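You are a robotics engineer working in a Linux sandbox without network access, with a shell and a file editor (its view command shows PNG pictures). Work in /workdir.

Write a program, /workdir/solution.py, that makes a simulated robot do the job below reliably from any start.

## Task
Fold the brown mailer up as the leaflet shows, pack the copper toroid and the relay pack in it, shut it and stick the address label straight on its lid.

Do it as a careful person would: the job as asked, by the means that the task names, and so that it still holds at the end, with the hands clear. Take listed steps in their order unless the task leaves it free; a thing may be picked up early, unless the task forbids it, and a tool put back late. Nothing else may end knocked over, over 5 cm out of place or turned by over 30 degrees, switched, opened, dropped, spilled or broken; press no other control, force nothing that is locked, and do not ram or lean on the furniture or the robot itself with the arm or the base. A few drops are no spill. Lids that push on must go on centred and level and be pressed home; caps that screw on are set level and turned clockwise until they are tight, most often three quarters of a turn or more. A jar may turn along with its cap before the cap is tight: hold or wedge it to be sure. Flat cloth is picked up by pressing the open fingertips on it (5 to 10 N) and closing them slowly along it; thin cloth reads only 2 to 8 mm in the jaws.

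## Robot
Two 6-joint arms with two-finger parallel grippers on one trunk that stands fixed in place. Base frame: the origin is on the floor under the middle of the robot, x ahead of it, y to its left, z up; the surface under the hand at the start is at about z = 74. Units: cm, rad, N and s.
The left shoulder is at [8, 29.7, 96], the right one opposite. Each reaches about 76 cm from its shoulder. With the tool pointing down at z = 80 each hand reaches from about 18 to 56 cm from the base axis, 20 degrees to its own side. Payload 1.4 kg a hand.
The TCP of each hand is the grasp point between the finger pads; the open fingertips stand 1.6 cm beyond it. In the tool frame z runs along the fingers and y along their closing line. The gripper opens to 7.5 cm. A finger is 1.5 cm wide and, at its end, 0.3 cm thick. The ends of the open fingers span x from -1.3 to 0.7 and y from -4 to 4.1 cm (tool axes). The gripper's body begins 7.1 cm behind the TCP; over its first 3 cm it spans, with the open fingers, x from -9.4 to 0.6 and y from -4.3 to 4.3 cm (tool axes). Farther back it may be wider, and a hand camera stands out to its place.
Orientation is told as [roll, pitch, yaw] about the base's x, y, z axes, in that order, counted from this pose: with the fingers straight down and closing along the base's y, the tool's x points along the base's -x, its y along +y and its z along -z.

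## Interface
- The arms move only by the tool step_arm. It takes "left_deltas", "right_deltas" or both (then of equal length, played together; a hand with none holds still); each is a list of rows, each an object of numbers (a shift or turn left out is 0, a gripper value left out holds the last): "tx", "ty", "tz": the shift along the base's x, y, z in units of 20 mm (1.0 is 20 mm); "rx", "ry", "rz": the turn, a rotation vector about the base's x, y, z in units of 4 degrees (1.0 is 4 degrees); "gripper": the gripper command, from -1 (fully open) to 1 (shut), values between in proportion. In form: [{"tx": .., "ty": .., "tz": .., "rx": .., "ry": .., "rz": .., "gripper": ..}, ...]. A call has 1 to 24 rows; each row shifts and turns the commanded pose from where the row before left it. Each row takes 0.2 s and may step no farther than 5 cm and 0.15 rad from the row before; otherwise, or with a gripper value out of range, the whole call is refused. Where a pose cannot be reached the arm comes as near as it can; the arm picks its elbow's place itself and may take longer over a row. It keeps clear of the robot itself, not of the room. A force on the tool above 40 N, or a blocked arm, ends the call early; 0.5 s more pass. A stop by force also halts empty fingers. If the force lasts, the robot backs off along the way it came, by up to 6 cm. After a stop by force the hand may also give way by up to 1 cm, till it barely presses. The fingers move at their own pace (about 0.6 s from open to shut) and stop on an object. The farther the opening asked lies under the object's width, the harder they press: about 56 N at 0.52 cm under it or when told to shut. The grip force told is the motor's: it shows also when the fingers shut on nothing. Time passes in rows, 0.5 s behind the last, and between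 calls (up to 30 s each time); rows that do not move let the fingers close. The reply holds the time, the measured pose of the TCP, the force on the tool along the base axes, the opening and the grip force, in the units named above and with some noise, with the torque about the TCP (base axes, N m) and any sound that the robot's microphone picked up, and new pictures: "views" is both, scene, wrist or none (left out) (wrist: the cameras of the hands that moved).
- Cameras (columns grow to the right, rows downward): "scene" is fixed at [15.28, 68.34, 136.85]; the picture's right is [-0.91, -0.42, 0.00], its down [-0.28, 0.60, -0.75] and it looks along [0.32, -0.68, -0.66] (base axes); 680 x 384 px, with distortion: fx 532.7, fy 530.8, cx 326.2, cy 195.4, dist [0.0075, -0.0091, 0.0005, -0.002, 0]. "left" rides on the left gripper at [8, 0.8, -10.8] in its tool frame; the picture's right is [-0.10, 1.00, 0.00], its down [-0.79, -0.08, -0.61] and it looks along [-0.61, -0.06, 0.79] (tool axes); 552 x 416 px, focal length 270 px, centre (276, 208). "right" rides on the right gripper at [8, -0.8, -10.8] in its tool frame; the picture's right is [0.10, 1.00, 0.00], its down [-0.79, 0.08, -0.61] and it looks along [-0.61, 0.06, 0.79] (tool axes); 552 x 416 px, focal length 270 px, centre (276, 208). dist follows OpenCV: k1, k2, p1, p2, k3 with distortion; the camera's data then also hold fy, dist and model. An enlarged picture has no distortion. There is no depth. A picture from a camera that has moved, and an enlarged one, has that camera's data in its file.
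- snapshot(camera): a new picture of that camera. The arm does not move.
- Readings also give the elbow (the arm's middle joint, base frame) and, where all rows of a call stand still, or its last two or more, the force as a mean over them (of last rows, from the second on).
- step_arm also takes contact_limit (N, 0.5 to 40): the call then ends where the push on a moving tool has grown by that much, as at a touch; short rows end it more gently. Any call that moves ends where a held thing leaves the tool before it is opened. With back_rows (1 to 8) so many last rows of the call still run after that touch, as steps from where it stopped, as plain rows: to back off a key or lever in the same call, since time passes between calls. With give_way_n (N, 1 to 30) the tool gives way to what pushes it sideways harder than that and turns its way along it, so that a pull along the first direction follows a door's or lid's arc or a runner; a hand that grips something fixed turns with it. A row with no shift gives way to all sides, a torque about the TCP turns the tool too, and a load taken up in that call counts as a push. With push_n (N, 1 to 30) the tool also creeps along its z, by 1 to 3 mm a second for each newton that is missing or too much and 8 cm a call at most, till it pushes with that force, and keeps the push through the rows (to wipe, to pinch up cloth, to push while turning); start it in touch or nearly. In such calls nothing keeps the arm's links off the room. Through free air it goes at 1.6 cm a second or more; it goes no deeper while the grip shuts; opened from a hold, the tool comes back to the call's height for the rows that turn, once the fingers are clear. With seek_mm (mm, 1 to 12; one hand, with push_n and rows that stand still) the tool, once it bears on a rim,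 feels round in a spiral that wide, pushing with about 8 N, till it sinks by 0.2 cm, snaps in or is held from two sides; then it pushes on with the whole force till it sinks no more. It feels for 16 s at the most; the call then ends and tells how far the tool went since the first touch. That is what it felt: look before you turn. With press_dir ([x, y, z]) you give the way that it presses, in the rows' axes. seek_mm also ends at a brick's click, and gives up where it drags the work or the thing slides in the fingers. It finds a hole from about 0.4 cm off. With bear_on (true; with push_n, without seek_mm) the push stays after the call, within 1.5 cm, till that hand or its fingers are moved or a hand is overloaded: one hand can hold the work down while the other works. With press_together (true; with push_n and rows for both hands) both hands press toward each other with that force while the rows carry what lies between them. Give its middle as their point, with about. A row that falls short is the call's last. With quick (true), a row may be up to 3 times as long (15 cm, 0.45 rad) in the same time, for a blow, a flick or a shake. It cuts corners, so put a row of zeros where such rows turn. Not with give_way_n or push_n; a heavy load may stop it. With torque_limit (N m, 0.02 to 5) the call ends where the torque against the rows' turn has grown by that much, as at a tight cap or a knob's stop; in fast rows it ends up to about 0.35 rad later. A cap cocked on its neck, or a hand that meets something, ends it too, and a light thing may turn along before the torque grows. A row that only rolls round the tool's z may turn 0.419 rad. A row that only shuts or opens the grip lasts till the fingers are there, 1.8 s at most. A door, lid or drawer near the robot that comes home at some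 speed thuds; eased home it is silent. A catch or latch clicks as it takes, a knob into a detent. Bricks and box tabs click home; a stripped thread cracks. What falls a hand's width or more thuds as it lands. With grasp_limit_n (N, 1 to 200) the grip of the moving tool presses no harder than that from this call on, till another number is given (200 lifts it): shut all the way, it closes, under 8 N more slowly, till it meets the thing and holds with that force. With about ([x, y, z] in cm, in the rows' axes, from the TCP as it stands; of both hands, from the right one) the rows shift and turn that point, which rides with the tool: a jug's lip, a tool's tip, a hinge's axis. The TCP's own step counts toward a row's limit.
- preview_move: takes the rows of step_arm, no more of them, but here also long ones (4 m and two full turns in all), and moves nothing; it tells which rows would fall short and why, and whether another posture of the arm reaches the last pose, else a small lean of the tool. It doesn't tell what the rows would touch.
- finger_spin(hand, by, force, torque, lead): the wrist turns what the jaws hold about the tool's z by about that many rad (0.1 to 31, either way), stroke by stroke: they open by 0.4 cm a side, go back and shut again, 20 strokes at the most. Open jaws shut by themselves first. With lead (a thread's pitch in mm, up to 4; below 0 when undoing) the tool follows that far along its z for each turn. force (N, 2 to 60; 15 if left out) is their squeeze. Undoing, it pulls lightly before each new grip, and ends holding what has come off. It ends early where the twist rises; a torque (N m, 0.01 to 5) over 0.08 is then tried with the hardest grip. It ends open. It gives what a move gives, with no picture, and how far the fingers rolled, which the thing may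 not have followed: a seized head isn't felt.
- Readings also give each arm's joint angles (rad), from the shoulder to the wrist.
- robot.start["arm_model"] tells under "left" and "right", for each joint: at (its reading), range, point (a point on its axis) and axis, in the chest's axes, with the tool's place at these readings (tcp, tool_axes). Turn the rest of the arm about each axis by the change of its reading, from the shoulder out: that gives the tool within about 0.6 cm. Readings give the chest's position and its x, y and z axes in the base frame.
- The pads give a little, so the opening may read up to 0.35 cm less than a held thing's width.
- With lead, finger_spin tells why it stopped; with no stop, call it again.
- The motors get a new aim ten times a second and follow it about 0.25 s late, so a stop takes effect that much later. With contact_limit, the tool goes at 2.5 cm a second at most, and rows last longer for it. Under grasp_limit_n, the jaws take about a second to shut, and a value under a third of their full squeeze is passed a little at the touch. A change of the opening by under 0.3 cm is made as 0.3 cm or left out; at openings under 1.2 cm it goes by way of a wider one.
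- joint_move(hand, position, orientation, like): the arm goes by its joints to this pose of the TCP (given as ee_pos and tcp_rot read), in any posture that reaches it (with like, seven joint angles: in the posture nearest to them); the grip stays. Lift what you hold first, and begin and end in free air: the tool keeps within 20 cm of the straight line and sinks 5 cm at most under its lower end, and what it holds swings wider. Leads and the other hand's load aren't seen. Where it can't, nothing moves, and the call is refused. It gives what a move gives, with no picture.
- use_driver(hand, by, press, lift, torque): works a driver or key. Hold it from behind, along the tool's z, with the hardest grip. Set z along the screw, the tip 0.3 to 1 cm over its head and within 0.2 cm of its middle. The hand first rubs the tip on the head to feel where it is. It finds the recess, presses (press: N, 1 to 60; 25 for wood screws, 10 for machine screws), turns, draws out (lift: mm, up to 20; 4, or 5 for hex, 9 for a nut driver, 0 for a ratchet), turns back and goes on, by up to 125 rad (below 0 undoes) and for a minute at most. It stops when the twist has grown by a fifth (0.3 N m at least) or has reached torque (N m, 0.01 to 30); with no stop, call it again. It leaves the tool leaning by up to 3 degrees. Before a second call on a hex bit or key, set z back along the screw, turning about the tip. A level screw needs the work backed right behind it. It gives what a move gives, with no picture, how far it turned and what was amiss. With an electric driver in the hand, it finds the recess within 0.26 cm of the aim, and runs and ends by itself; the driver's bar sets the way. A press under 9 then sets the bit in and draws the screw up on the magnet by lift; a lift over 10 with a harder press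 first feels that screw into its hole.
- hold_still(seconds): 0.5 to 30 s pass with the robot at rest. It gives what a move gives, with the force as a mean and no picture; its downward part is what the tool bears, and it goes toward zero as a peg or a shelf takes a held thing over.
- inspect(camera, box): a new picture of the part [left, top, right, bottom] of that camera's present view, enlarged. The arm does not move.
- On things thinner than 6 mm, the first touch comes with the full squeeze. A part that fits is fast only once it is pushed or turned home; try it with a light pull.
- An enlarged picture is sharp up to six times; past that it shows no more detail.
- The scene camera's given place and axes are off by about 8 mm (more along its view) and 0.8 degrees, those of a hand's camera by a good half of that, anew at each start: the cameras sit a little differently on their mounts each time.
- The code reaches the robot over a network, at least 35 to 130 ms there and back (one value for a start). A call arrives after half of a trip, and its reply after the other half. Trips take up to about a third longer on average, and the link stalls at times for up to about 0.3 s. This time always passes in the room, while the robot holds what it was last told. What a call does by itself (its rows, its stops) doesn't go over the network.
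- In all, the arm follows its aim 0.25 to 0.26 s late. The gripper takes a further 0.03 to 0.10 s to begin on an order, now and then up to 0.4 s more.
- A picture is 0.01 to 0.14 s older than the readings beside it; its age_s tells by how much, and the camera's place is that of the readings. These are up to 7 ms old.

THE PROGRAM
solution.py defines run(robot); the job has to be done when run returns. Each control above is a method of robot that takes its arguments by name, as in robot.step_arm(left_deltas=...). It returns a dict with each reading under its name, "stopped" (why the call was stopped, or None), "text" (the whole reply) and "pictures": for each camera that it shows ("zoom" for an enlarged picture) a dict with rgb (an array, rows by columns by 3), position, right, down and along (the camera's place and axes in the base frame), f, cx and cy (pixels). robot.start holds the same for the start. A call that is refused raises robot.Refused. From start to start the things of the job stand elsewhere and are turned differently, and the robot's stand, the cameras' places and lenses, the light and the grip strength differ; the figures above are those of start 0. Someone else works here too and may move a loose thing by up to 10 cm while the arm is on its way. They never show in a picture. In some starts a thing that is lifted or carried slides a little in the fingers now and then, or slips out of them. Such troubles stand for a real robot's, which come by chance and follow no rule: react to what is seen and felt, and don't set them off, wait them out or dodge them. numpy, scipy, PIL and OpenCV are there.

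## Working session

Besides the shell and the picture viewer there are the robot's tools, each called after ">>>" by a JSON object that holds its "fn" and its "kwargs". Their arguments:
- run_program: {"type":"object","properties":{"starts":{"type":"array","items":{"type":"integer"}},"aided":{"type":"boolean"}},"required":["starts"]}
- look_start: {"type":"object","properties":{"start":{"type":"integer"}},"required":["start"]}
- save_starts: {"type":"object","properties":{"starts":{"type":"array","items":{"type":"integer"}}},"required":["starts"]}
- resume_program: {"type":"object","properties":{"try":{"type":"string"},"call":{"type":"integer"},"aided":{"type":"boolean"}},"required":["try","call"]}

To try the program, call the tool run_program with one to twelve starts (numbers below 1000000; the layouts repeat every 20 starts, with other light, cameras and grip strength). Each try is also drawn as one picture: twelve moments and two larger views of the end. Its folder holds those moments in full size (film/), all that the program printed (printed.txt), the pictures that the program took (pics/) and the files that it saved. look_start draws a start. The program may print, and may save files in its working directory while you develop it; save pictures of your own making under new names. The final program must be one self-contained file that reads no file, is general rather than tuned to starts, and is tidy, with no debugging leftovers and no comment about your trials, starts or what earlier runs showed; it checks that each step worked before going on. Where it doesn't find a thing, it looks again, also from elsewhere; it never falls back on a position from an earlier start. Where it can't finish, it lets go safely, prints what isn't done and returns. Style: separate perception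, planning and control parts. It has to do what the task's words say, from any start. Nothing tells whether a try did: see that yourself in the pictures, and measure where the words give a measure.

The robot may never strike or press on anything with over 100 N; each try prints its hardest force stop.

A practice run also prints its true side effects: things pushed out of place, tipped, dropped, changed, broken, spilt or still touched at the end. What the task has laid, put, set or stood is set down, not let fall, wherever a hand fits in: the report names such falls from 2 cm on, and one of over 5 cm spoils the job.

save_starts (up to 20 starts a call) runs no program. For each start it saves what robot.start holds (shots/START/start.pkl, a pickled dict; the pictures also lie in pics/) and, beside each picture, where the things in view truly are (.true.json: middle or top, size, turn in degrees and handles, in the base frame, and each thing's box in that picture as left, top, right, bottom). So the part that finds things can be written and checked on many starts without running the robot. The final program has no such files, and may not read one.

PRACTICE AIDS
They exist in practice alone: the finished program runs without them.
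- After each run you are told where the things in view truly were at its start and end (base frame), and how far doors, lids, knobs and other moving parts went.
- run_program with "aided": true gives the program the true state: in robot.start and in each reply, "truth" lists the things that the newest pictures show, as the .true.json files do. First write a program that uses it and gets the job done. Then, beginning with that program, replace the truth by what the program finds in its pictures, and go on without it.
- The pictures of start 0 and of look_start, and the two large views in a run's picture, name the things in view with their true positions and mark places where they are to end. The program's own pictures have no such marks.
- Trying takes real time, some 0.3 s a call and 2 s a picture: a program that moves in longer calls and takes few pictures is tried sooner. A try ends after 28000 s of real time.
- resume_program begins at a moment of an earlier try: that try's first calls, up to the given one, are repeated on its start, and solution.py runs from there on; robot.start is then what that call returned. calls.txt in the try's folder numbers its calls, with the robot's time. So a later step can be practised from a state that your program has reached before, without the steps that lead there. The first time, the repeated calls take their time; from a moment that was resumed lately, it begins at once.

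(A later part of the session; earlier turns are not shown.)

```bash
cd /workdir; ls; wc -l src/*
```

```text
an0.py
an1.py
an10.py
an11.py
an12.py
an13.py
an14.py
an15.py
an16.py
an17.py
an18.py
an19.py
an2.py
an20.py
an21.py
an22.py
an23.py
an24.py
an25.py
an26.py
an27.py
an28.py
an29.py
an3.py
an30.py
an31.py
an32.py
an33.py
an34.py
an35.py
an36.py
an37.py
an38.py
an4.py
an40.py
an41.py
an42.py
an43.py
an5.py
an50.py
an51.py
an52.py
an6.py
an60.py
an61.py
an62.py
an63.py
an64.py
an65.py
an7.py
an70.py
an71.py
an72.py
an73.py
an74.py
an75.py
an76.py
an77.py
an78.py
an79.py
an8.py
an80.py
an81.py
an82.py
an83.py
an84.py
an85.py
an86.py
an87.py
an88.py
an89.py
an9.py
an90.py
an91.py
an92.py
an93.py
an94.py
build.py
calfit.py
calmodel.py
coll.pkl
collx.npy
e1.py
e2.py
ed.py
ed1.py
ed10.py
ed11.py
ed12.py
ed13.py
ed14.py
ed2.py
ed3.py
ed4.py
exp
geo0.py
kp.py
last.sh
lay.py
mont.py
o.sh
old
pics
reach.py
rect.py
runs
shots
solution.py
src
start0
su.py
sub.py
v
v1.txt
v2.txt
vj.py
vj1.txt
   182 src/00_head.py
    98 src/10_mailer.py
   210 src/20_belief.py
   214 src/21_survey.py
   221 src/22_tracking.py
   144 src/30_reach.py
   118 src/32_routes.py
   210 src/35_strokes.py
   374 src/36_pushes.py
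   196 src/37_places.py
   223 src/38_things.py
   246 src/40_control.py
   203 src/45_watching.py
   358 src/50_folding.py
   172 src/55_things.py
   259 src/60_job.py
  3428 total
```

```bash
cd /workdir; cat src/40_control*
```

```text
# ---------------------------------------------------------------- control

JOINT_FRICTION = rad([0.42, 0.45, 0.5, 0.88, 1.0, 0.9])  # how far each joint trails its command without a load
LOAD_FRICTION = vec(0.15, 0.16, 0.165, 0.06, 0.1, 0.1)  # the share of its load that adds to that
SAG = 0.04  # the share of the arm's weight that the motors leave uncarried
JOINT_DELAY = vec(0, 0, 0, 0.9, 0.9, 0.8)  # rows by which the wrist follows later than the arm
WRIST_LEVERS = vec(0, 0, 0, 24, 17, 2)  # cm from the wrist's joints to the fingertips


class Arm:
    """One arm: turns true tool poses into commands, with its errors and friction allowed for."""

    def __init__(self, start, hand, belief):
        self.hand, self.belief = hand, belief
        self.kinematics = Kinematics(start, hand)
        self.drive, self.trim, self.lead = np.zeros((3, 6))
        self.width, self.lost = OPEN, False
        self.read(start)
        self.command = self.reading
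        self.aim = self.q
        self.mount = inv(self.reading) @ Picture(start["pictures"][hand], hand).read

    def read(self, reply):
        self.reading = read_pose(reply, self.hand)
        self.q = self.kinematics.solve(self.reading, self.kinematics.angles(reply))[0]
        self.opening = reply[self.hand + "_grip_width"]

    def forget_command(self):
        self.command, self.aim = self.reading, self.q

    def basis(self, q):
        return error_basis(self.kinematics, q, self.drive)

    def true_pose(self, q):
        return twisted(self.kinematics.chain(q)[0], self.belief.arm_error(self.hand, self.basis(q)))

    @property
    def tool(self):
        return self.true_pose(self.q)

    @property
    def goal(self):
        return self.true_pose(self.aim)

    def shortfalls(self):
        """By how much each joint's error keeps the two fingertips from their aims."""
        tool, points, axes = self.kinematics.chain(self.q)
        tips = apply(tool, [[0, s * self.width / 2, TIP] for s in (-1, 1)])
        return np.hstack([np.cross(axes, tip - points) for tip in tips]) * (self.aim - self.q)[:, None] / math.sqrt(2)

    @property
    def miss(self):
        return np.linalg.norm(self.shortfalls().sum(0))

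    def weight(self, q):
        """By how much the arm's own weight would bend its joints."""
        return -100 * gravity_torques(*self.kinematics.chain(q)) / self.kinematics.STIFFNESS

    def joints_for(self, target, seed):
        """Joint readings at which the tool is truly at the target, and the miss in cm."""
        q = seed
        for _ in range(2):
            error = self.belief.arm_error(self.hand, self.basis(q))
            q, miss = self.kinematics.solve(twisted(target, -error), q)
        return q, miss

    def correct(self):
        """Sets the leads so that the joints that are most to blame take out part of the last move's error."""
        error, shares = self.aim - self.q, self.shortfalls()
        off = shares @ unit(shares.sum(0)) > max(0.04, self.miss / 4)
        onward = np.clip(self.trim + 0.6 * error, -rad(1), rad(1))
        backward = -0.3 * np.sign(error) * (JOINT_FRICTION + LOAD_FRICTION * np.abs(self.weight(self.aim)))
        self.trim = np.where(off, np.where(error * self.drive > 0, onward, backward), self.trim)
        self.drive = np.where(off, np.sign(error), self.drive)

    def course(self, path):
        """The joint angles from the present aim through a list of steps."""
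        angles = [self.aim]
        for step in path:
            q, miss = self.joints_for(step.target, angles[-1])
            if miss > 0.3:
                raise Trouble(f"out of the {self.hand} arm's reach")
            angles.append(q)
        return angles

    def rows(self, path, angles):
        """The commands for a list of steps and their course, and one more in which the wrist comes to rest."""
        moves = np.diff(angles + angles[-1:] * 2, axis=0)
        ahead = JOINT_DELAY * (moves[:-1] + moves[1:]) / 2
        ahead[0] += JOINT_DELAY * moves[0] / 2
        rows = []
        for step, q, extra in zip(path + path[-1:], angles[1:] + angles[-1:], ahead):
            self.width = self.width if step.width is None else step.width
            rows.append(self.row(q, step.force, step.at, extra))
        return rows

    def row(self, q, force=None, at=None, ahead=0.0):
        """The next command on the way to these joint angles, while pushing with a force."""
        lead = np.zeros(6) if force is None else self.kinematics.lead(q, force, at)
        drive = np.clip(self.drive + (q - self.aim + 0.2 * (lead - self.lead)) / rad(0.05), -1, 1)
        self.trim = np.where(drive * self.drive > 0, self.trim, 0) * np.exp(-np.abs(q - self.aim) / rad(15))
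        self.drive, self.aim, self.lead = drive, q, lead
        weight = self.weight(q)
        friction = JOINT_FRICTION + LOAD_FRICTION * np.abs(weight + lead)
        q = q + 0.92 * drive * friction + SAG * weight + self.trim + lead + ahead
        return self.row_toward(self.kinematics.chain(np.clip(q, *(self.kinematics.limits + [0.02, -0.02]).T))[0])

    def row_toward(self, target):
        """The row that takes the command as far toward a pose as one row may."""
        distance, angle = gap(self.command, target)
        target = blend(self.command, target, min(1.0, 4.9 / max(distance, 1e-9), 0.148 / max(angle, 1e-9)))
        shift = (target[:3, 3] - self.command[:3, 3]) / 2
        turn = deg(rotvec(target[:3, :3] @ self.command[:3, :3].T)) / 4
        self.command = target
        row = dict(zip(("tx", "ty", "tz", "rx", "ry", "rz"), map(float, np.r_[shift, turn])))
        row["gripper"] = float(np.clip(1 - 2 * self.width / OPEN, -1, 1))
        return row

    def renewal(self):
        """The rows that give the last command anew, after a stop has dropped it."""
        last, self.command = self.command, self.reading
        return [self.row_toward(blend(self.reading, last, share)) for share in np.linspace(0.2, 1, 5)]


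class Rig:
    """The robot: both arms and the cameras."""

    def __init__(self, robot):
        self.robot, self.belief = robot, Belief()
        self.arms = {hand: Arm(robot.start, hand, self.belief) for hand in HANDS}
        self.room = Room({hand: arm.kinematics for hand, arm in self.arms.items()}, self.belief)
        self.reply, self.clicks = robot.start, 0

    def send(self, rows, **options):
        """One call; returns the row in which it ended because a held thing had left the fingers, or None.
        Any stop drops the commands of both hands; a hand that was only holding is then given its command again."""
        self.reply = self.robot.step_arm(**{hand + "_deltas": r for hand, r in rows.items()}, **options)
        self.clicks += "click" in str(self.reply.get("heard"))
        stop, short = self.reply["stopped"], "out of reach" in self.reply["text"]
        failed = short or (stop and "left the tool" not in stop)
        for hand, arm in self.arms.items():
            arm.read(self.reply)
            arm.lost |= short and hand in rows
            if stop and (failed or hand in rows):
                arm.forget_command()
        if failed:
            self.room.caution = min(self.room.caution + 0.4 * short, 1.6)
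            raise Trouble("a move fell short" if short else "a hand was stopped")
        if not stop:
            return None
        for hand in set(HANDS) - set(rows):
            self.send({hand: self.arms[hand].renewal()})
        row = re.search(r"row (\d+)", stop)
        return int(row[1]) if row else 1

    def play(self, paths, **options):
        """Plays lists of steps, one for each hand, together, and the slower the farther a wrist has to turn."""
        count = max(map(len, paths.values()))
        paths = {hand: [Step(self.arms[hand].goal)] + path + path[-1:] * (count - len(path)) for hand, path in paths.items()}
        turns = [np.diff(self.room.postures(hand, [step.target for step in path]).q, axis=0) for hand, path in paths.items()]
        parts = np.clip(np.ceil((np.abs(turns) @ WRIST_LEVERS).max(0)), 1, 5).astype(int)
        self.play_rows({hand: [Step(blend(a.target, b.target, (k + 1) / n), b.width, b.force, b.at)
                               for a, b, n in zip(path, path[1:], parts) for k in range(n)] for hand, path in paths.items()}, **options)

    def play_rows(self, paths, **options):
        """Plays lists of steps, a row for each step."""
        first, count = 0, max(map(len, paths.values()))
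        while first < count:
            part = range(first, min(first + 23, count))
            steps = {hand: [path[min(i, len(path) - 1)] for i in part] for hand, path in paths.items()}
            courses = {hand: self.arms[hand].course(path) for hand, path in steps.items()}
            stopped = self.send({hand: self.arms[hand].rows(steps[hand], courses[hand]) for hand in paths}, **options)
            first += len(part) if stopped is None else max(1, min(stopped, len(part)) - 1)

    def grip(self, hand, width, limit=200):
        """Moves only the fingers, with a limit to their force, and waits for them."""
        self.arms[hand].width = width
        self.send({hand: [{"gripper": 1 - 2 * width / OPEN}] * 2}, grasp_limit_n=limit)

    def reset_command(self, hand):
        """In free air: has the robot take the hand's present pose for its command."""
        self.reply = self.robot.joint_move(hand=hand, position=self.reply[hand + "_ee_pos"], orientation=self.reply[hand + "_tcp_rot"],
                                           like=self.reply[hand + "_joint angles"])
        self.arms[hand].forget_command()
        self.arms[hand].read(self.reply)
        self.arms[hand].lost = False

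    def line(self, start, end, speed=2.5, **step):
        distance, angle = gap(start, end)
        count = max(1, math.ceil(max(distance / speed, angle / min(0.1, speed * 0.06))))
        return [Step(blend(start, end, (i + 1) / count), **step) for i in range(count)]

    def go(self, speed=2.5, width=None, force=None, rest=0, **targets):
        """Straight moves of one or both hands."""
        self.play({hand: self.line(self.arms[hand].goal, target, speed, width=width, force=force)
                   + [Step(target, width, force)] * rest for hand, target in targets.items()})

    def rise(self, hand, height):
        now = {other: self.room.postures(other, arm.goal).q for other, arm in self.arms.items()}
        stages = sweep(self.room, [now, {**now, hand: lifted(self.room, hand, self.arms[hand].goal, height)}], 3.5, 0.11)
        self.play_rows({hand: [Step(stage[hand]) for stage in stages]})

    def travel(self, widths=None, **targets):
        """Takes one or both hands through free air to these poses; the fingers move on the way."""
        widths = widths or {}
        for hand in targets:
            if self.arms[hand].lost:
                self.reset_command(hand)
        card = apply(self.belief.box, mailer_points(self.belief.angles))
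        jaws = {hand: (arm.width, widths.get(hand, arm.width)) for hand, arm in self.arms.items()}
        if any(self.room.postures(hand, tool).margin < 0 for hand, tool in targets.items()):
            raise Trouble("a place is out of reach")
        stages, clear = plan_route(self.room, {hand: arm.goal for hand, arm in self.arms.items()}, targets, jaws, card)
        self.play_rows({hand: [Step(stage[hand], jaws[hand][int(row >= clear)]) for row, stage in enumerate(stages)]
                        for hand in HANDS if hand in targets or hand in widths})
        for hand, target in targets.items():
            if self.arms[hand].miss > 2:
                self.reset_command(hand)
                self.go(**{hand: target})

    def settle(self, *hands, within=0.12, tries=4):
        """In free air: corrects the hands until their fingertips are where they were sent."""
        for _ in range(tries):
            arms = [self.arms[hand] for hand in hands if self.arms[hand].miss > within]
            if not arms:
                break
            for arm in arms:
                arm.correct()
            self.send({arm.hand: [arm.row(arm.aim) for _ in range(2)] for arm in arms})

    def wrap_picture(self, data, source):
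        picture = Picture(data, source)
        joints = [arm.kinematics.chain(arm.q)[1] for hand, arm in self.arms.items() if hand != source]
        picture.sleeves = np.vstack([np.linspace(points[i], points[i + 1], 12) for points in joints for i in (1, 2)])
        if source != "scene":
            arm = self.arms[source]
            picture.tool, picture.basis, picture.mount = arm.reading, arm.basis(arm.q), arm.mount
            picture.opening = arm.opening
        self.belief.place_camera(picture)
        return picture

    def picture(self, source, box=None):
        if box is None:
            return self.wrap_picture(self.robot.snapshot(camera=source)["pictures"][source], source)
        reply = self.robot.inspect(camera=source, box=[int(v) for v in box])
        return self.wrap_picture(reply["pictures"]["zoom"], source)
```

```bash
cd /workdir; cat src/50_folding.py
```

```text
# ---------------------------------------------------------------- control: working on the card


class Bench:
    """Both hands at work on the mailer."""

    def __init__(self, rig, watcher):
        self.rig, self.belief, self.room, self.arms = rig, rig.belief, rig.room, rig.arms
        self.watcher, self.holding = watcher, rig.belief.holding

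    def play(self, frame, options=None, **paths):
        self.rig.play({hand: [step.within(frame) for step in path] for hand, path in paths.items()}, **options or {})

    def slide(self, plan):
        """Slides the mailer along a path under the fingertips, or between them."""
        off = lambda hand, k, distance: pose(plan.normals[hand][k] * distance) @ plan.tools[hand][k]
        step = lambda hand, k, share=1.0, way=np.zeros(3), more=0.0: Step(plan.tools[hand][k], force=share * plan.force(hand, k, way) + more)
        tips = lambda: np.array([apply(self.arms[hand].tool, FINGERTIP) for hand in HANDS]) * [1, 1, 0]
        self.rig.travel(dict.fromkeys(HANDS, 0), **{hand: off(hand, 0, 3) for hand in HANDS})
        self.rig.settle(*HANDS, within=0.25, tries=2)
        self.watcher.look(*HANDS)
        self.rig.play({hand: [Step(off(hand, 0, distance)) for distance in (2, 1.1, 0.5, 0.15)]
                       + [step(hand, 0, share) for share in (0.3, 0.65, 1, 1)] for hand in HANDS})
        held, more = apply(inv(self.belief.box), tips()), np.zeros((2, 3))
        self.rig.play({hand: [step(hand, k + 1, way=way) for k, way in enumerate(np.diff(tools[:, :3, 3], axis=0))]
                       for hand, tools in plan.tools.items()})
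        for _ in range(3):
            lags = apply(plan.path[-1], held) - tips()
            self.note("slid", "left", lags=lags[:, :2].ravel(), right=self.rig.reply["right_wrist_force"])
            if np.linalg.norm(lags, axis=1).max() < 0.6:
                break
            more = more * (np.sum(more * lags, 1, keepdims=True) > 0) + np.clip(lags, -0.8, 0.8)
            self.rig.play({hand: [step(hand, -1, way=lag, more=extra)] * 2 for hand, lag, extra in zip(HANDS, lags, more)})
        (u, v, _), (x, y, _) = held[1] - held[0], np.diff(tips(), axis=0)[0]
        turn = math.atan2(y, x) - math.atan2(v, u)
        self.belief.put(level(*(tips().mean(0) - rot(Z * turn) @ held.mean(0))[:2], turn), 0.8, 4)
        self.rig.play({hand: [step(hand, -1, share) for share in (0.55, 0)] + [Step(off(hand, -1, distance)) for distance in (0.5, 1.5, 3)]
                       for hand in HANDS})

    def carry(self, plan):
        """Slides the mailer along a path by its front wall."""
        hand, grip = plan.hand, plan.grip
        self.take_hold(hand, grip, **{OTHER[hand]: rest_pose(OTHER[hand])})
        self.rig.play({hand: [Step(frame @ grip.tool) for frame in plan.path[1:]]})
        self.rig.settle(hand, within=0.2, tries=2)
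        self.belief.put(plan.path[-1], 0.6, 3)
        self.holding[hand] = (plan.path[-1], grip)
        self.release(hand)

    def tip(self, hand, frame, own=(0, 0, TIP)):
        """Where a point of the tool is, in the mailer's frame."""
        return apply(inv(frame) @ self.arms[hand].tool, own)

    def stand_on(self, hand, frame, start, at, press):
        """Touches down gently; returns the press to ask for so that the force read comes to the wanted one."""
        gentle = press - 7
        self.play(frame, **{hand: touch_down(start, gentle, at)})
        return float(np.clip(press + gentle - self.rig.reply[hand + "_wrist_force"][2], gentle, press + 2))

    def pinch(self, plan, attempt):
        """Shuts the fingers of one hand on a panel's edge, from try to try a little differently, and raises it."""
        hand, name, other = plan.hand, plan.edge.name, OTHER[plan.hand]
        self.rig.travel({hand: OPEN}, **{hand: self.belief.box @ raised(plan.start(), 3.5), other: rest_pose(other)})
        self.watcher.look(hand)
        frame, angle = self.belief.box, self.belief.angles[name] * (self.belief.angles[name] > rad(4))
        start, at = plan.start(angle, attempt), plan.standing if angle else plan.middle
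        self.rig.go(speed=1, **{hand: frame @ raised(start, 0.7 + plan.edge.length * math.sin(angle))})
        self.rig.settle(hand, within=0.1)
        if angle:
            self.rig.go(speed=0.5, **{hand: frame @ raised(start, 0.7)})
        press = self.stand_on(hand, frame, start, at, plan.TRIES[attempt % len(plan.TRIES)][2])
        self.play(frame, plan.SQUEEZE, **{hand: [Step(start, 6.0, -Z * press, at)] * 5})
        path = plan.rolling(start, plan.FIRST_ROLL * np.arange(1, 5) / 4, press + 2)
        self.play(frame, plan.SQUEEZE, **{hand: path})
        self.note("catch", hand, attempt=attempt, press=press, squeeze=self.rig.reply[hand + "_finger_force"])
        if self.arms[hand].opening < plan.WIDTH + 0.4 or self.rig.reply[hand + "_finger_force"] < 4:
            self.open_pinch(hand, frame, path[-1])
            raise Trouble("the fingers did not catch the edge")
        path = plan.rolling(start, np.r_[plan.FIRST_ROLL, np.linspace(plan.FIRST_ROLL, plan.roll, 9)], press + 2)
        self.play(frame, plan.SQUEEZE, **{hand: path})
        self.rig.robot.hold_still(seconds=10)
        self.note("rolled", hand)
        self.open_pinch(hand, frame, path[-1])
        self.belief.expect(name, deg(angle) + 11, 8)

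    def open_pinch(self, hand, frame, last):
        self.play(frame, **{hand: [Step(last.target, width, last.force * share, last.at)
                                   for width, share in ((last.width, 0.6), (OPEN, 0.5), (OPEN, 0.4), (OPEN, 0))]})
        self.play(frame, dict(grasp_limit_n=200), **{hand: [Step(raised(last.target, z)) for z in (0.5, 1.5, 3)]})
        self.belief.nudged(0.5, 2)

    def fold_over(self, plan, end=143, dwell=8):
        """Pushes a raised panel over to an angle, so that its crease takes a set."""
        hand, holder, edge, frame = plan.hand, OTHER[plan.hand], plan.edge, self.belief.box
        start = self.belief.angles[edge.name]
        depth = min(plan.DEPTH, edge.length * math.sin(start) - 0.3)
        self.rig.travel(dict.fromkeys(HANDS, 0), **{hand: frame @ plan.tool(start, -1.5, 1.0), holder: frame @ plan.hold.approach})
        path = [Step(plan.tool(start, depth * k, beyond)) for k, beyond in ((0, 0.9), (1, 0.9), (1, 0.7), (1, 0.4), (1, 0.1))]
        path += [Step(plan.tool(start, depth), force=-edge.out * push) for push in (1.5, 3)]
        self.play(frame, **{hand: path, holder: plan.hold.taking()})
        self.holding[holder] = (frame, plan.hold)
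        angles = np.r_[np.arange(deg(start) + 5, 55, 5), np.arange(max(60, deg(start) + 5), end, 9), end]
        extra = 0.0
        for part in np.split(angles, np.searchsorted(angles, [65, 100, 130])):
            path = [Step(plan.tool(rad(a), np.interp(a, [45, 85], [depth, plan.DEPTH])),
                         force=edge.direction(rad(a + 90)) * edge.moment / (edge.length - plan.DEPTH)
                         - edge.out * (np.interp(a, [30, 70], [3, 0]) + extra * math.sin(rad(a))) - Z * np.interp(a, [140, 175], [0, 5]))
                    for a in part]
            if path:
                self.play(frame, **{hand: path})
                lag = self.tip(hand, frame, plan.corner) - apply(path[-1].target, plan.corner)
                extra += 1.5 * (lag @ edge.out) * (part[-1] > 80)
                self.note("at", hand, angle=part[-1], lag=lag)
        self.rig.robot.hold_still(seconds=dwell)
        path = [Step(plan.tool(rad(a), plan.DEPTH)) for a in np.arange(end - 14, 75, -14)]
        self.play(frame, **{hand: path + [Step(pose(edge.out * 0.5 * k + Z * 0.9 * k) @ path[-1].target) for k in (1, 2, 3)]})
        self.belief.nudged(0.2, 1)
        self.belief.expect(edge.name, 0.56 * end, 7)

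    def take_hold(self, holder, hold, widths=None, hinges=(), **goals):
        """Brings the holding hand to its hold, unless it is there already; the other hand goes to its goal.
        The named hinges are measured on the way."""
        widths = dict(widths or {})
        there = holder in self.holding and gap(self.holding[holder][1].tool, hold.tool)[0] < 0.1
        self.release(*goals, *[] if there else [holder])
        if not there:
            widths[holder], goals[holder] = hold.width, self.belief.box @ hold.approach
        if goals:
            self.rig.travel(widths, **goals)
        if not there:
            self.rig.settle(holder, within=0.15, tries=2)
            self.watcher.look(holder, hinges=hinges)
            self.take_down(holder, hold)
        if OTHER[holder] in widths:
            self.rig.settle(OTHER[holder], within=0.25, tries=2)
            self.watcher.look(OTHER[holder])

    def take_down(self, holder, hold):
        """Takes the holding hand from its approach to its hold."""
        self.holding[holder] = (self.belief.box, hold)
        self.play(self.belief.box, **{holder: hold.taking()})
        self.belief.nudged(0.2, 1.5)
        self.note("held", holder)
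        if isinstance(hold, Grip) and self.arms[holder].opening < 0.1:
            raise Trouble(f"the holding hand missed the {hold.touched[0]}")
        if isinstance(hold, FrontGrip):
            self.belief.expect("front", 89, 2)

    def release(self, *hands):
        """Takes these hands off the mailer, if they hold it."""
        held = {hand: self.holding.pop(hand) for hand in hands if hand in self.holding}
        for part in (lambda hold: hold.loosening(), lambda hold: hold.leaving()):
            paths = {hand: [step.within(frame) for step in part(hold)] for hand, (frame, hold) in held.items() if part(hold)}
            if paths:
                self.rig.play(paths)
        for _, hold in held.values():
            if isinstance(hold, FrontGrip) and not self.watcher.locked:
                self.belief.expect("front", deg(hold.wall), 4)

    def reach_in(self, plan):
        first = plan.stages[0]
        self.play(self.belief.box, **{plan.hand: [Step(plan.drawn_back(first, share)) for share in (0.75, 0.5, 0.3, 0.15, 0, 0)]})

    def push(self, plan, dwell=0):
        first = plan.stages[0]
        self.take_hold(OTHER[plan.hand], plan.hold, {plan.hand: first.width}, **{plan.hand: self.belief.box @ plan.drawn_back(first)})
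        self.reach_in(plan)
        self.sweep(plan)
        self.come_back(plan, plan.stages[-1], dwell)

    def swing(self, plan, dwell):
        """Creases a panel by gripping it and turning it about its hinge."""
        hand, (first, gripped) = plan.hand, plan.stages[:2]
        self.take_hold(OTHER[hand], plan.hold, {hand: first.width}, **{hand: self.belief.box @ plan.drawn_back(first)})
        self.reach_in(plan)
        self.play(self.belief.box, **{hand: [plan.step(gripped)] * 4})
        self.note("gripped", hand)
        if self.arms[hand].opening < 0.1:
            raise Trouble(f"the fingers missed the {plan.panel}")
        try:
            self.sweep(plan, 1, feedback=plan.panel in WINGS)
        except Trouble:
            self.come_back(plan, plan.nearest_stage(inv(self.belief.box) @ self.arms[hand].tool))
            raise
        self.come_back(plan, plan.stages[-1], dwell)
        self.release(OTHER[hand])
        self.belief.nudged(0.5, 2)

    def roll(self, plan):
        """Raises a side wall, rolls its strip over the ears and presses the tab home."""
        side, holder, s = plan.hand, OTHER[plan.hand], SIDES[plan.hand]
        axes = plan.stages[0].axes
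        under = lambda out, height=0.0: placed(axes, vec(s * (19.2 + out), -2.6, 0.9 + height), tip_corner(axes, -Z))
        self.take_hold(holder, plan.hold, {side: 0}, **{side: self.belief.box @ under(3.5, 2)})
        frame, grip = self.belief.box, self.holding[holder][1]
        own = lambda steps: [step.within(inv(frame) @ self.holding[holder][0]) for step in steps]
        self.play(frame, **{holder: own(grip.rocking((1.5, 3.5, 5.5, 7.5, 9, 9))),
                            side: [Step(under(3.5, height)) for height in (1.5, 1, 0.6, 0.3, 0.1, 0)]})
        self.rig.settle(*HANDS, within=0.15, tries=2)
        self.play(frame, **{side: [Step(under(out)) for out in (2.6, 1.7, 0.8, 0)]})
        self.note("under", side)
        self.play(frame, **{holder: own(grip.rocking((7.5, 5.5, 3.5, 1.5, 0)) + [Step(grip.tool, force=grip.force)]),
                            side: [plan.step(stage) for stage in plan.between(*plan.stages[:2], 0.7)]})
        self.sweep(plan, 1, feedback=False)
        self.note("curled", side)
        self.belief.nudged(0.4, 1.5)
        self.seat_tab(side, frame, plan.stages[-1].axes)
        for part in ("outer", "top", "inner", "front ear", "back ear"):
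            self.belief.expect(f"{side} {part}", 89.5, 1)
            self.watcher.locked.add(f"{side} {part}")
        self.belief.expect("front", 88, 3)

    def seat_tab(self, side, frame, axes):
        """Squeezes a rolled wall and strokes it downward until its tab clicks."""
        astride, clicks = lambda z: placed(axes, vec(SIDES[side] * 8.4, 0, z), (0, 0, TIP)), self.rig.clicks
        self.play(frame, **{side: [Step(astride(1.6), 1.7)] * 2 + [Step(astride(1.9), 0)] * 4})
        for squeeze in (6, 7.5, 10, 12):
            self.play(frame, dict(grasp_limit_n=squeeze), **{side: [Step(astride(1.9), 0)] * 6})
            self.note("light", side)
            if self.arms[side].opening < 0.6:
                break
            self.play(frame, **{side: [Step(astride(z), 0, -Z * squeeze * k) for z, k in ((1.6, 0.3), (1.3, 0.6), (1, 0.9), (0.7, 1.2), (0.7, 1.2))]})
            self.note("stroked", side)
            self.play(frame, dict(grasp_limit_n=200), **{side: [Step(astride(1.2), 0)] + [Step(astride(1.2), 1.6)] * 3})
            if self.rig.clicks > clicks:
                break
            self.play(frame, **{side: [Step(astride(1.9), 1.6)] * 2 + [Step(astride(1.9), 0)] * 4})
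        self.play(frame, dict(grasp_limit_n=200), **{side: [Step(astride(1.4) @ pose(-Z * back), 3) for back in (0, 0, 1, 3, 5, 7)]})
        if self.rig.clicks == clicks:
            raise Trouble(f"the {side} wall's tab did not click")

    def shut(self, plan):
        """Leads the creased tuck in behind the front wall and presses the lid down."""
        hand, holder = plan.hand, OTHER[plan.hand]
        self.take_hold(holder, plan.hold, {hand: plan.WIDE}, **{hand: self.belief.box @ plan.approach})
        frame = self.belief.box
        try:
            self.play(frame, **{hand: plan.bending})
            self.note("wedged", hand)
            self.keep_to(hand, frame, plan.leading)
            self.note("led", hand)
            self.play(frame, **{hand: plan.pressing})
            self.note("pressed", hand)
            if self.tip(hand, frame, plan.pressing[-1].at)[2] > HEIGHT + 1.1:
                raise Trouble("the lid did not go down")
            self.rig.robot.hold_still(seconds=30)
            for name in ("lid", "tuck", *WINGS):
                self.belief.expect(name, 90, 3)
        finally:
            self.belief.nudged(0.5, 2)
            last = self.arms[hand].goal
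            self.rig.play({hand: [Step(last, force=-Z * press) for press in (4, 0)] + [Step(raised(last, z), OPEN) for z in (0.5, 1.5, 3)]})
            self.rig.rise(hand, TABLE_Z + 19)

    def press_lid(self, hand, hold):
        """Holds the lid down until its crease has taken a set."""
        self.rig.travel({hand: 0}, **{hand: self.belief.box @ raised(hold.tool, 4.5), OTHER[hand]: rest_pose(OTHER[hand])})
        self.play(self.belief.box, **{hand: [Step(raised(hold.tool, z), force=-Z * 3) for z in (3.5, 2.7, 2, 1.5)] + hold.taking()})
        self.rig.robot.hold_still(seconds=30)
        self.note("pressed", hand)
        self.play(self.belief.box, **{hand: hold.leaving()})
        self.belief.expect("lid", 87, 4)

    def keep_to(self, hand, frame, path):
        """Plays a path bit by bit, pushing the harder the farther the fingers trail it."""
        more, way = np.zeros(3), unit(apply(path[-1].target, path[-1].at) - apply(path[0].target, path[0].at))
        for first in range(0, len(path), 2):
            part = path[first:first + 2]
            for _ in range(4):
                self.play(frame, **{hand: [Step(step.target, step.width, step.force + more, step.at) for step in part]})
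                part = part[-1:]
                lag = apply(part[0].target, part[0].at) - self.tip(hand, frame, part[0].at)
                more = more + Push.GAIN * lag
                if np.linalg.norm(lag) < 0.25:
                    break
            self.note("kept", hand, lag=lag, more=more)
            if lag @ way > 0.9:
                raise Trouble("something is in the hand's way")

    def tilt_base(self, plan):
        """Creases the flat back wall so far that a finger gets under the tuck, and lifts it over; one hand always holds the base."""
        hand, holder = plan.hand, OTHER[plan.hand]
        self.take_hold(hand, plan.grip, {holder: 0}, **{holder: self.belief.box @ plan.hold.approach})
        frame, grip = self.holding[hand]
        self.take_down(holder, plan.hold)
        self.play(frame, **{hand: grip.lifting(np.linspace(0, plan.tilt, 14)[1:])})
        self.rig.robot.hold_still(seconds=8)
        self.note("tilted", hand)
        if self.arms[hand].opening < 0.1:
            raise Trouble("the front wall slipped from the fingers")
        self.play(frame, **{hand: grip.lifting(np.linspace(plan.tilt, 24, 7)[1:])})
        self.release(holder)
        self.play(frame, **{hand: plan.lowering + [Step(grip.tool, force=grip.force)] * 2})
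        self.belief.expect("back", plan.SET, 6)
        self.belief.nudged(0.4, 2)
        self.take_hold(holder, plan.push.hold, hinges=["back"])
        self.note("handed", holder)
        if self.belief.angles["back"] < rad(12):
            raise Trouble("the back wall has not risen")
        self.push(plan.push_at(self.room, self.belief.box, self.belief.angles))

    def act(self, plan, stages, more=np.zeros(3), then=()):
        """Takes the working hand through these stages of a push, and the holding hand along if it has to tilt the mailer."""
        paths = {plan.hand: [step.within(self.belief.box) for step in [plan.step(stage, more) for stage in stages] + list(then)]}
        if "tilt" in stages[0].angles:
            frame, grip = self.holding[OTHER[plan.hand]]
            paths[OTHER[plan.hand]] = [step.within(frame) for step in grip.lifting([stage.angles["tilt"] for stage in stages])]
        self.rig.play(paths)

    def sweep(self, plan, first=0, feedback=True):
        """Carries out a push from one of its stages on; the holding hand stays down."""
        hand, frame = plan.hand, self.belief.box
        more = np.zeros(3)
        for a, b in zip(plan.stages[first:], plan.stages[first + 1:]):
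            stages = plan.between(a, b)
            for _ in range(1 + plan.CORRECTIONS):
                self.act(plan, stages, more)
                lag = apply(plan.step(b).target, plan.tip(b)) - self.tip(hand, frame, plan.tip(b))
                more, stages = more + plan.GAIN * feedback * lag, [b]
                more *= min(1.0, 5 / (np.linalg.norm(more) + 1e-9))
                if (abs(lag @ plan.normal(b)) < 0.45 and np.linalg.norm(lag) < 0.8) or not feedback:
                    break
            self.note("at", hand, angles=np.array(list(b.angles.values())), lag=lag, more=more)
            if feedback and np.linalg.norm(lag) > 2:
                raise Trouble(f"the finger slipped on the {plan.panel}")

    def come_back(self, plan, stage, dwell=0):
        """Lets the crease take its set, and follows the panel back from a stage."""
        hand, frame = plan.hand, self.belief.box
        if dwell:
            self.rig.robot.hold_still(seconds=dwell)
        self.note("pushed", hand)
        stages = [stage] + plan.returns
        self.act(plan, [stage for a, b in zip(stages, stages[1:]) for stage in plan.between(a, b, 2.0)])
        self.play(frame, **{hand: [Step(plan.drawn_back(stages[-1], share)) for share in (0, 0.2, 0.5, 1)]})
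        self.belief.nudged(0.2, 1)
        for name, angle in stages[-1].angles.items():
            if name in HINGES and abs(rad(angle) - self.belief.angles[name]) > rad(3):
                self.belief.expect(name, angle, 8)

    def back_off(self):
        """After trouble: lets go of whatever the hands hold or press on, and draws them back."""
        card = cKDTree(apply(self.belief.box, mailer_points(self.belief.angles)))
        for hand in sorted(HANDS, key=lambda hand: hand in self.holding):
            arm = self.arms[hand]
            try:
                if hand in self.holding:
                    self.release(hand)
                elif card.query(apply(arm.tool, FINGERTIP))[0] < 3 or apply(arm.tool, FINGERTIP)[2] < TABLE_Z + 3:
                    width = min(max(arm.opening + 1.5, 2.5), OPEN)
                    self.rig.play({hand: [Step(arm.tool @ pose(-Z * back), width) for back in (0, 0.3, 1, 2.5, 4, 5.5)]}, grasp_limit_n=200)
                self.rig.grip(hand, arm.width)
            except Trouble:
                self.rig.reset_command(hand)
        self.belief.nudged(0.8, 4)

    def note(self, *_, **__):
        pass
```

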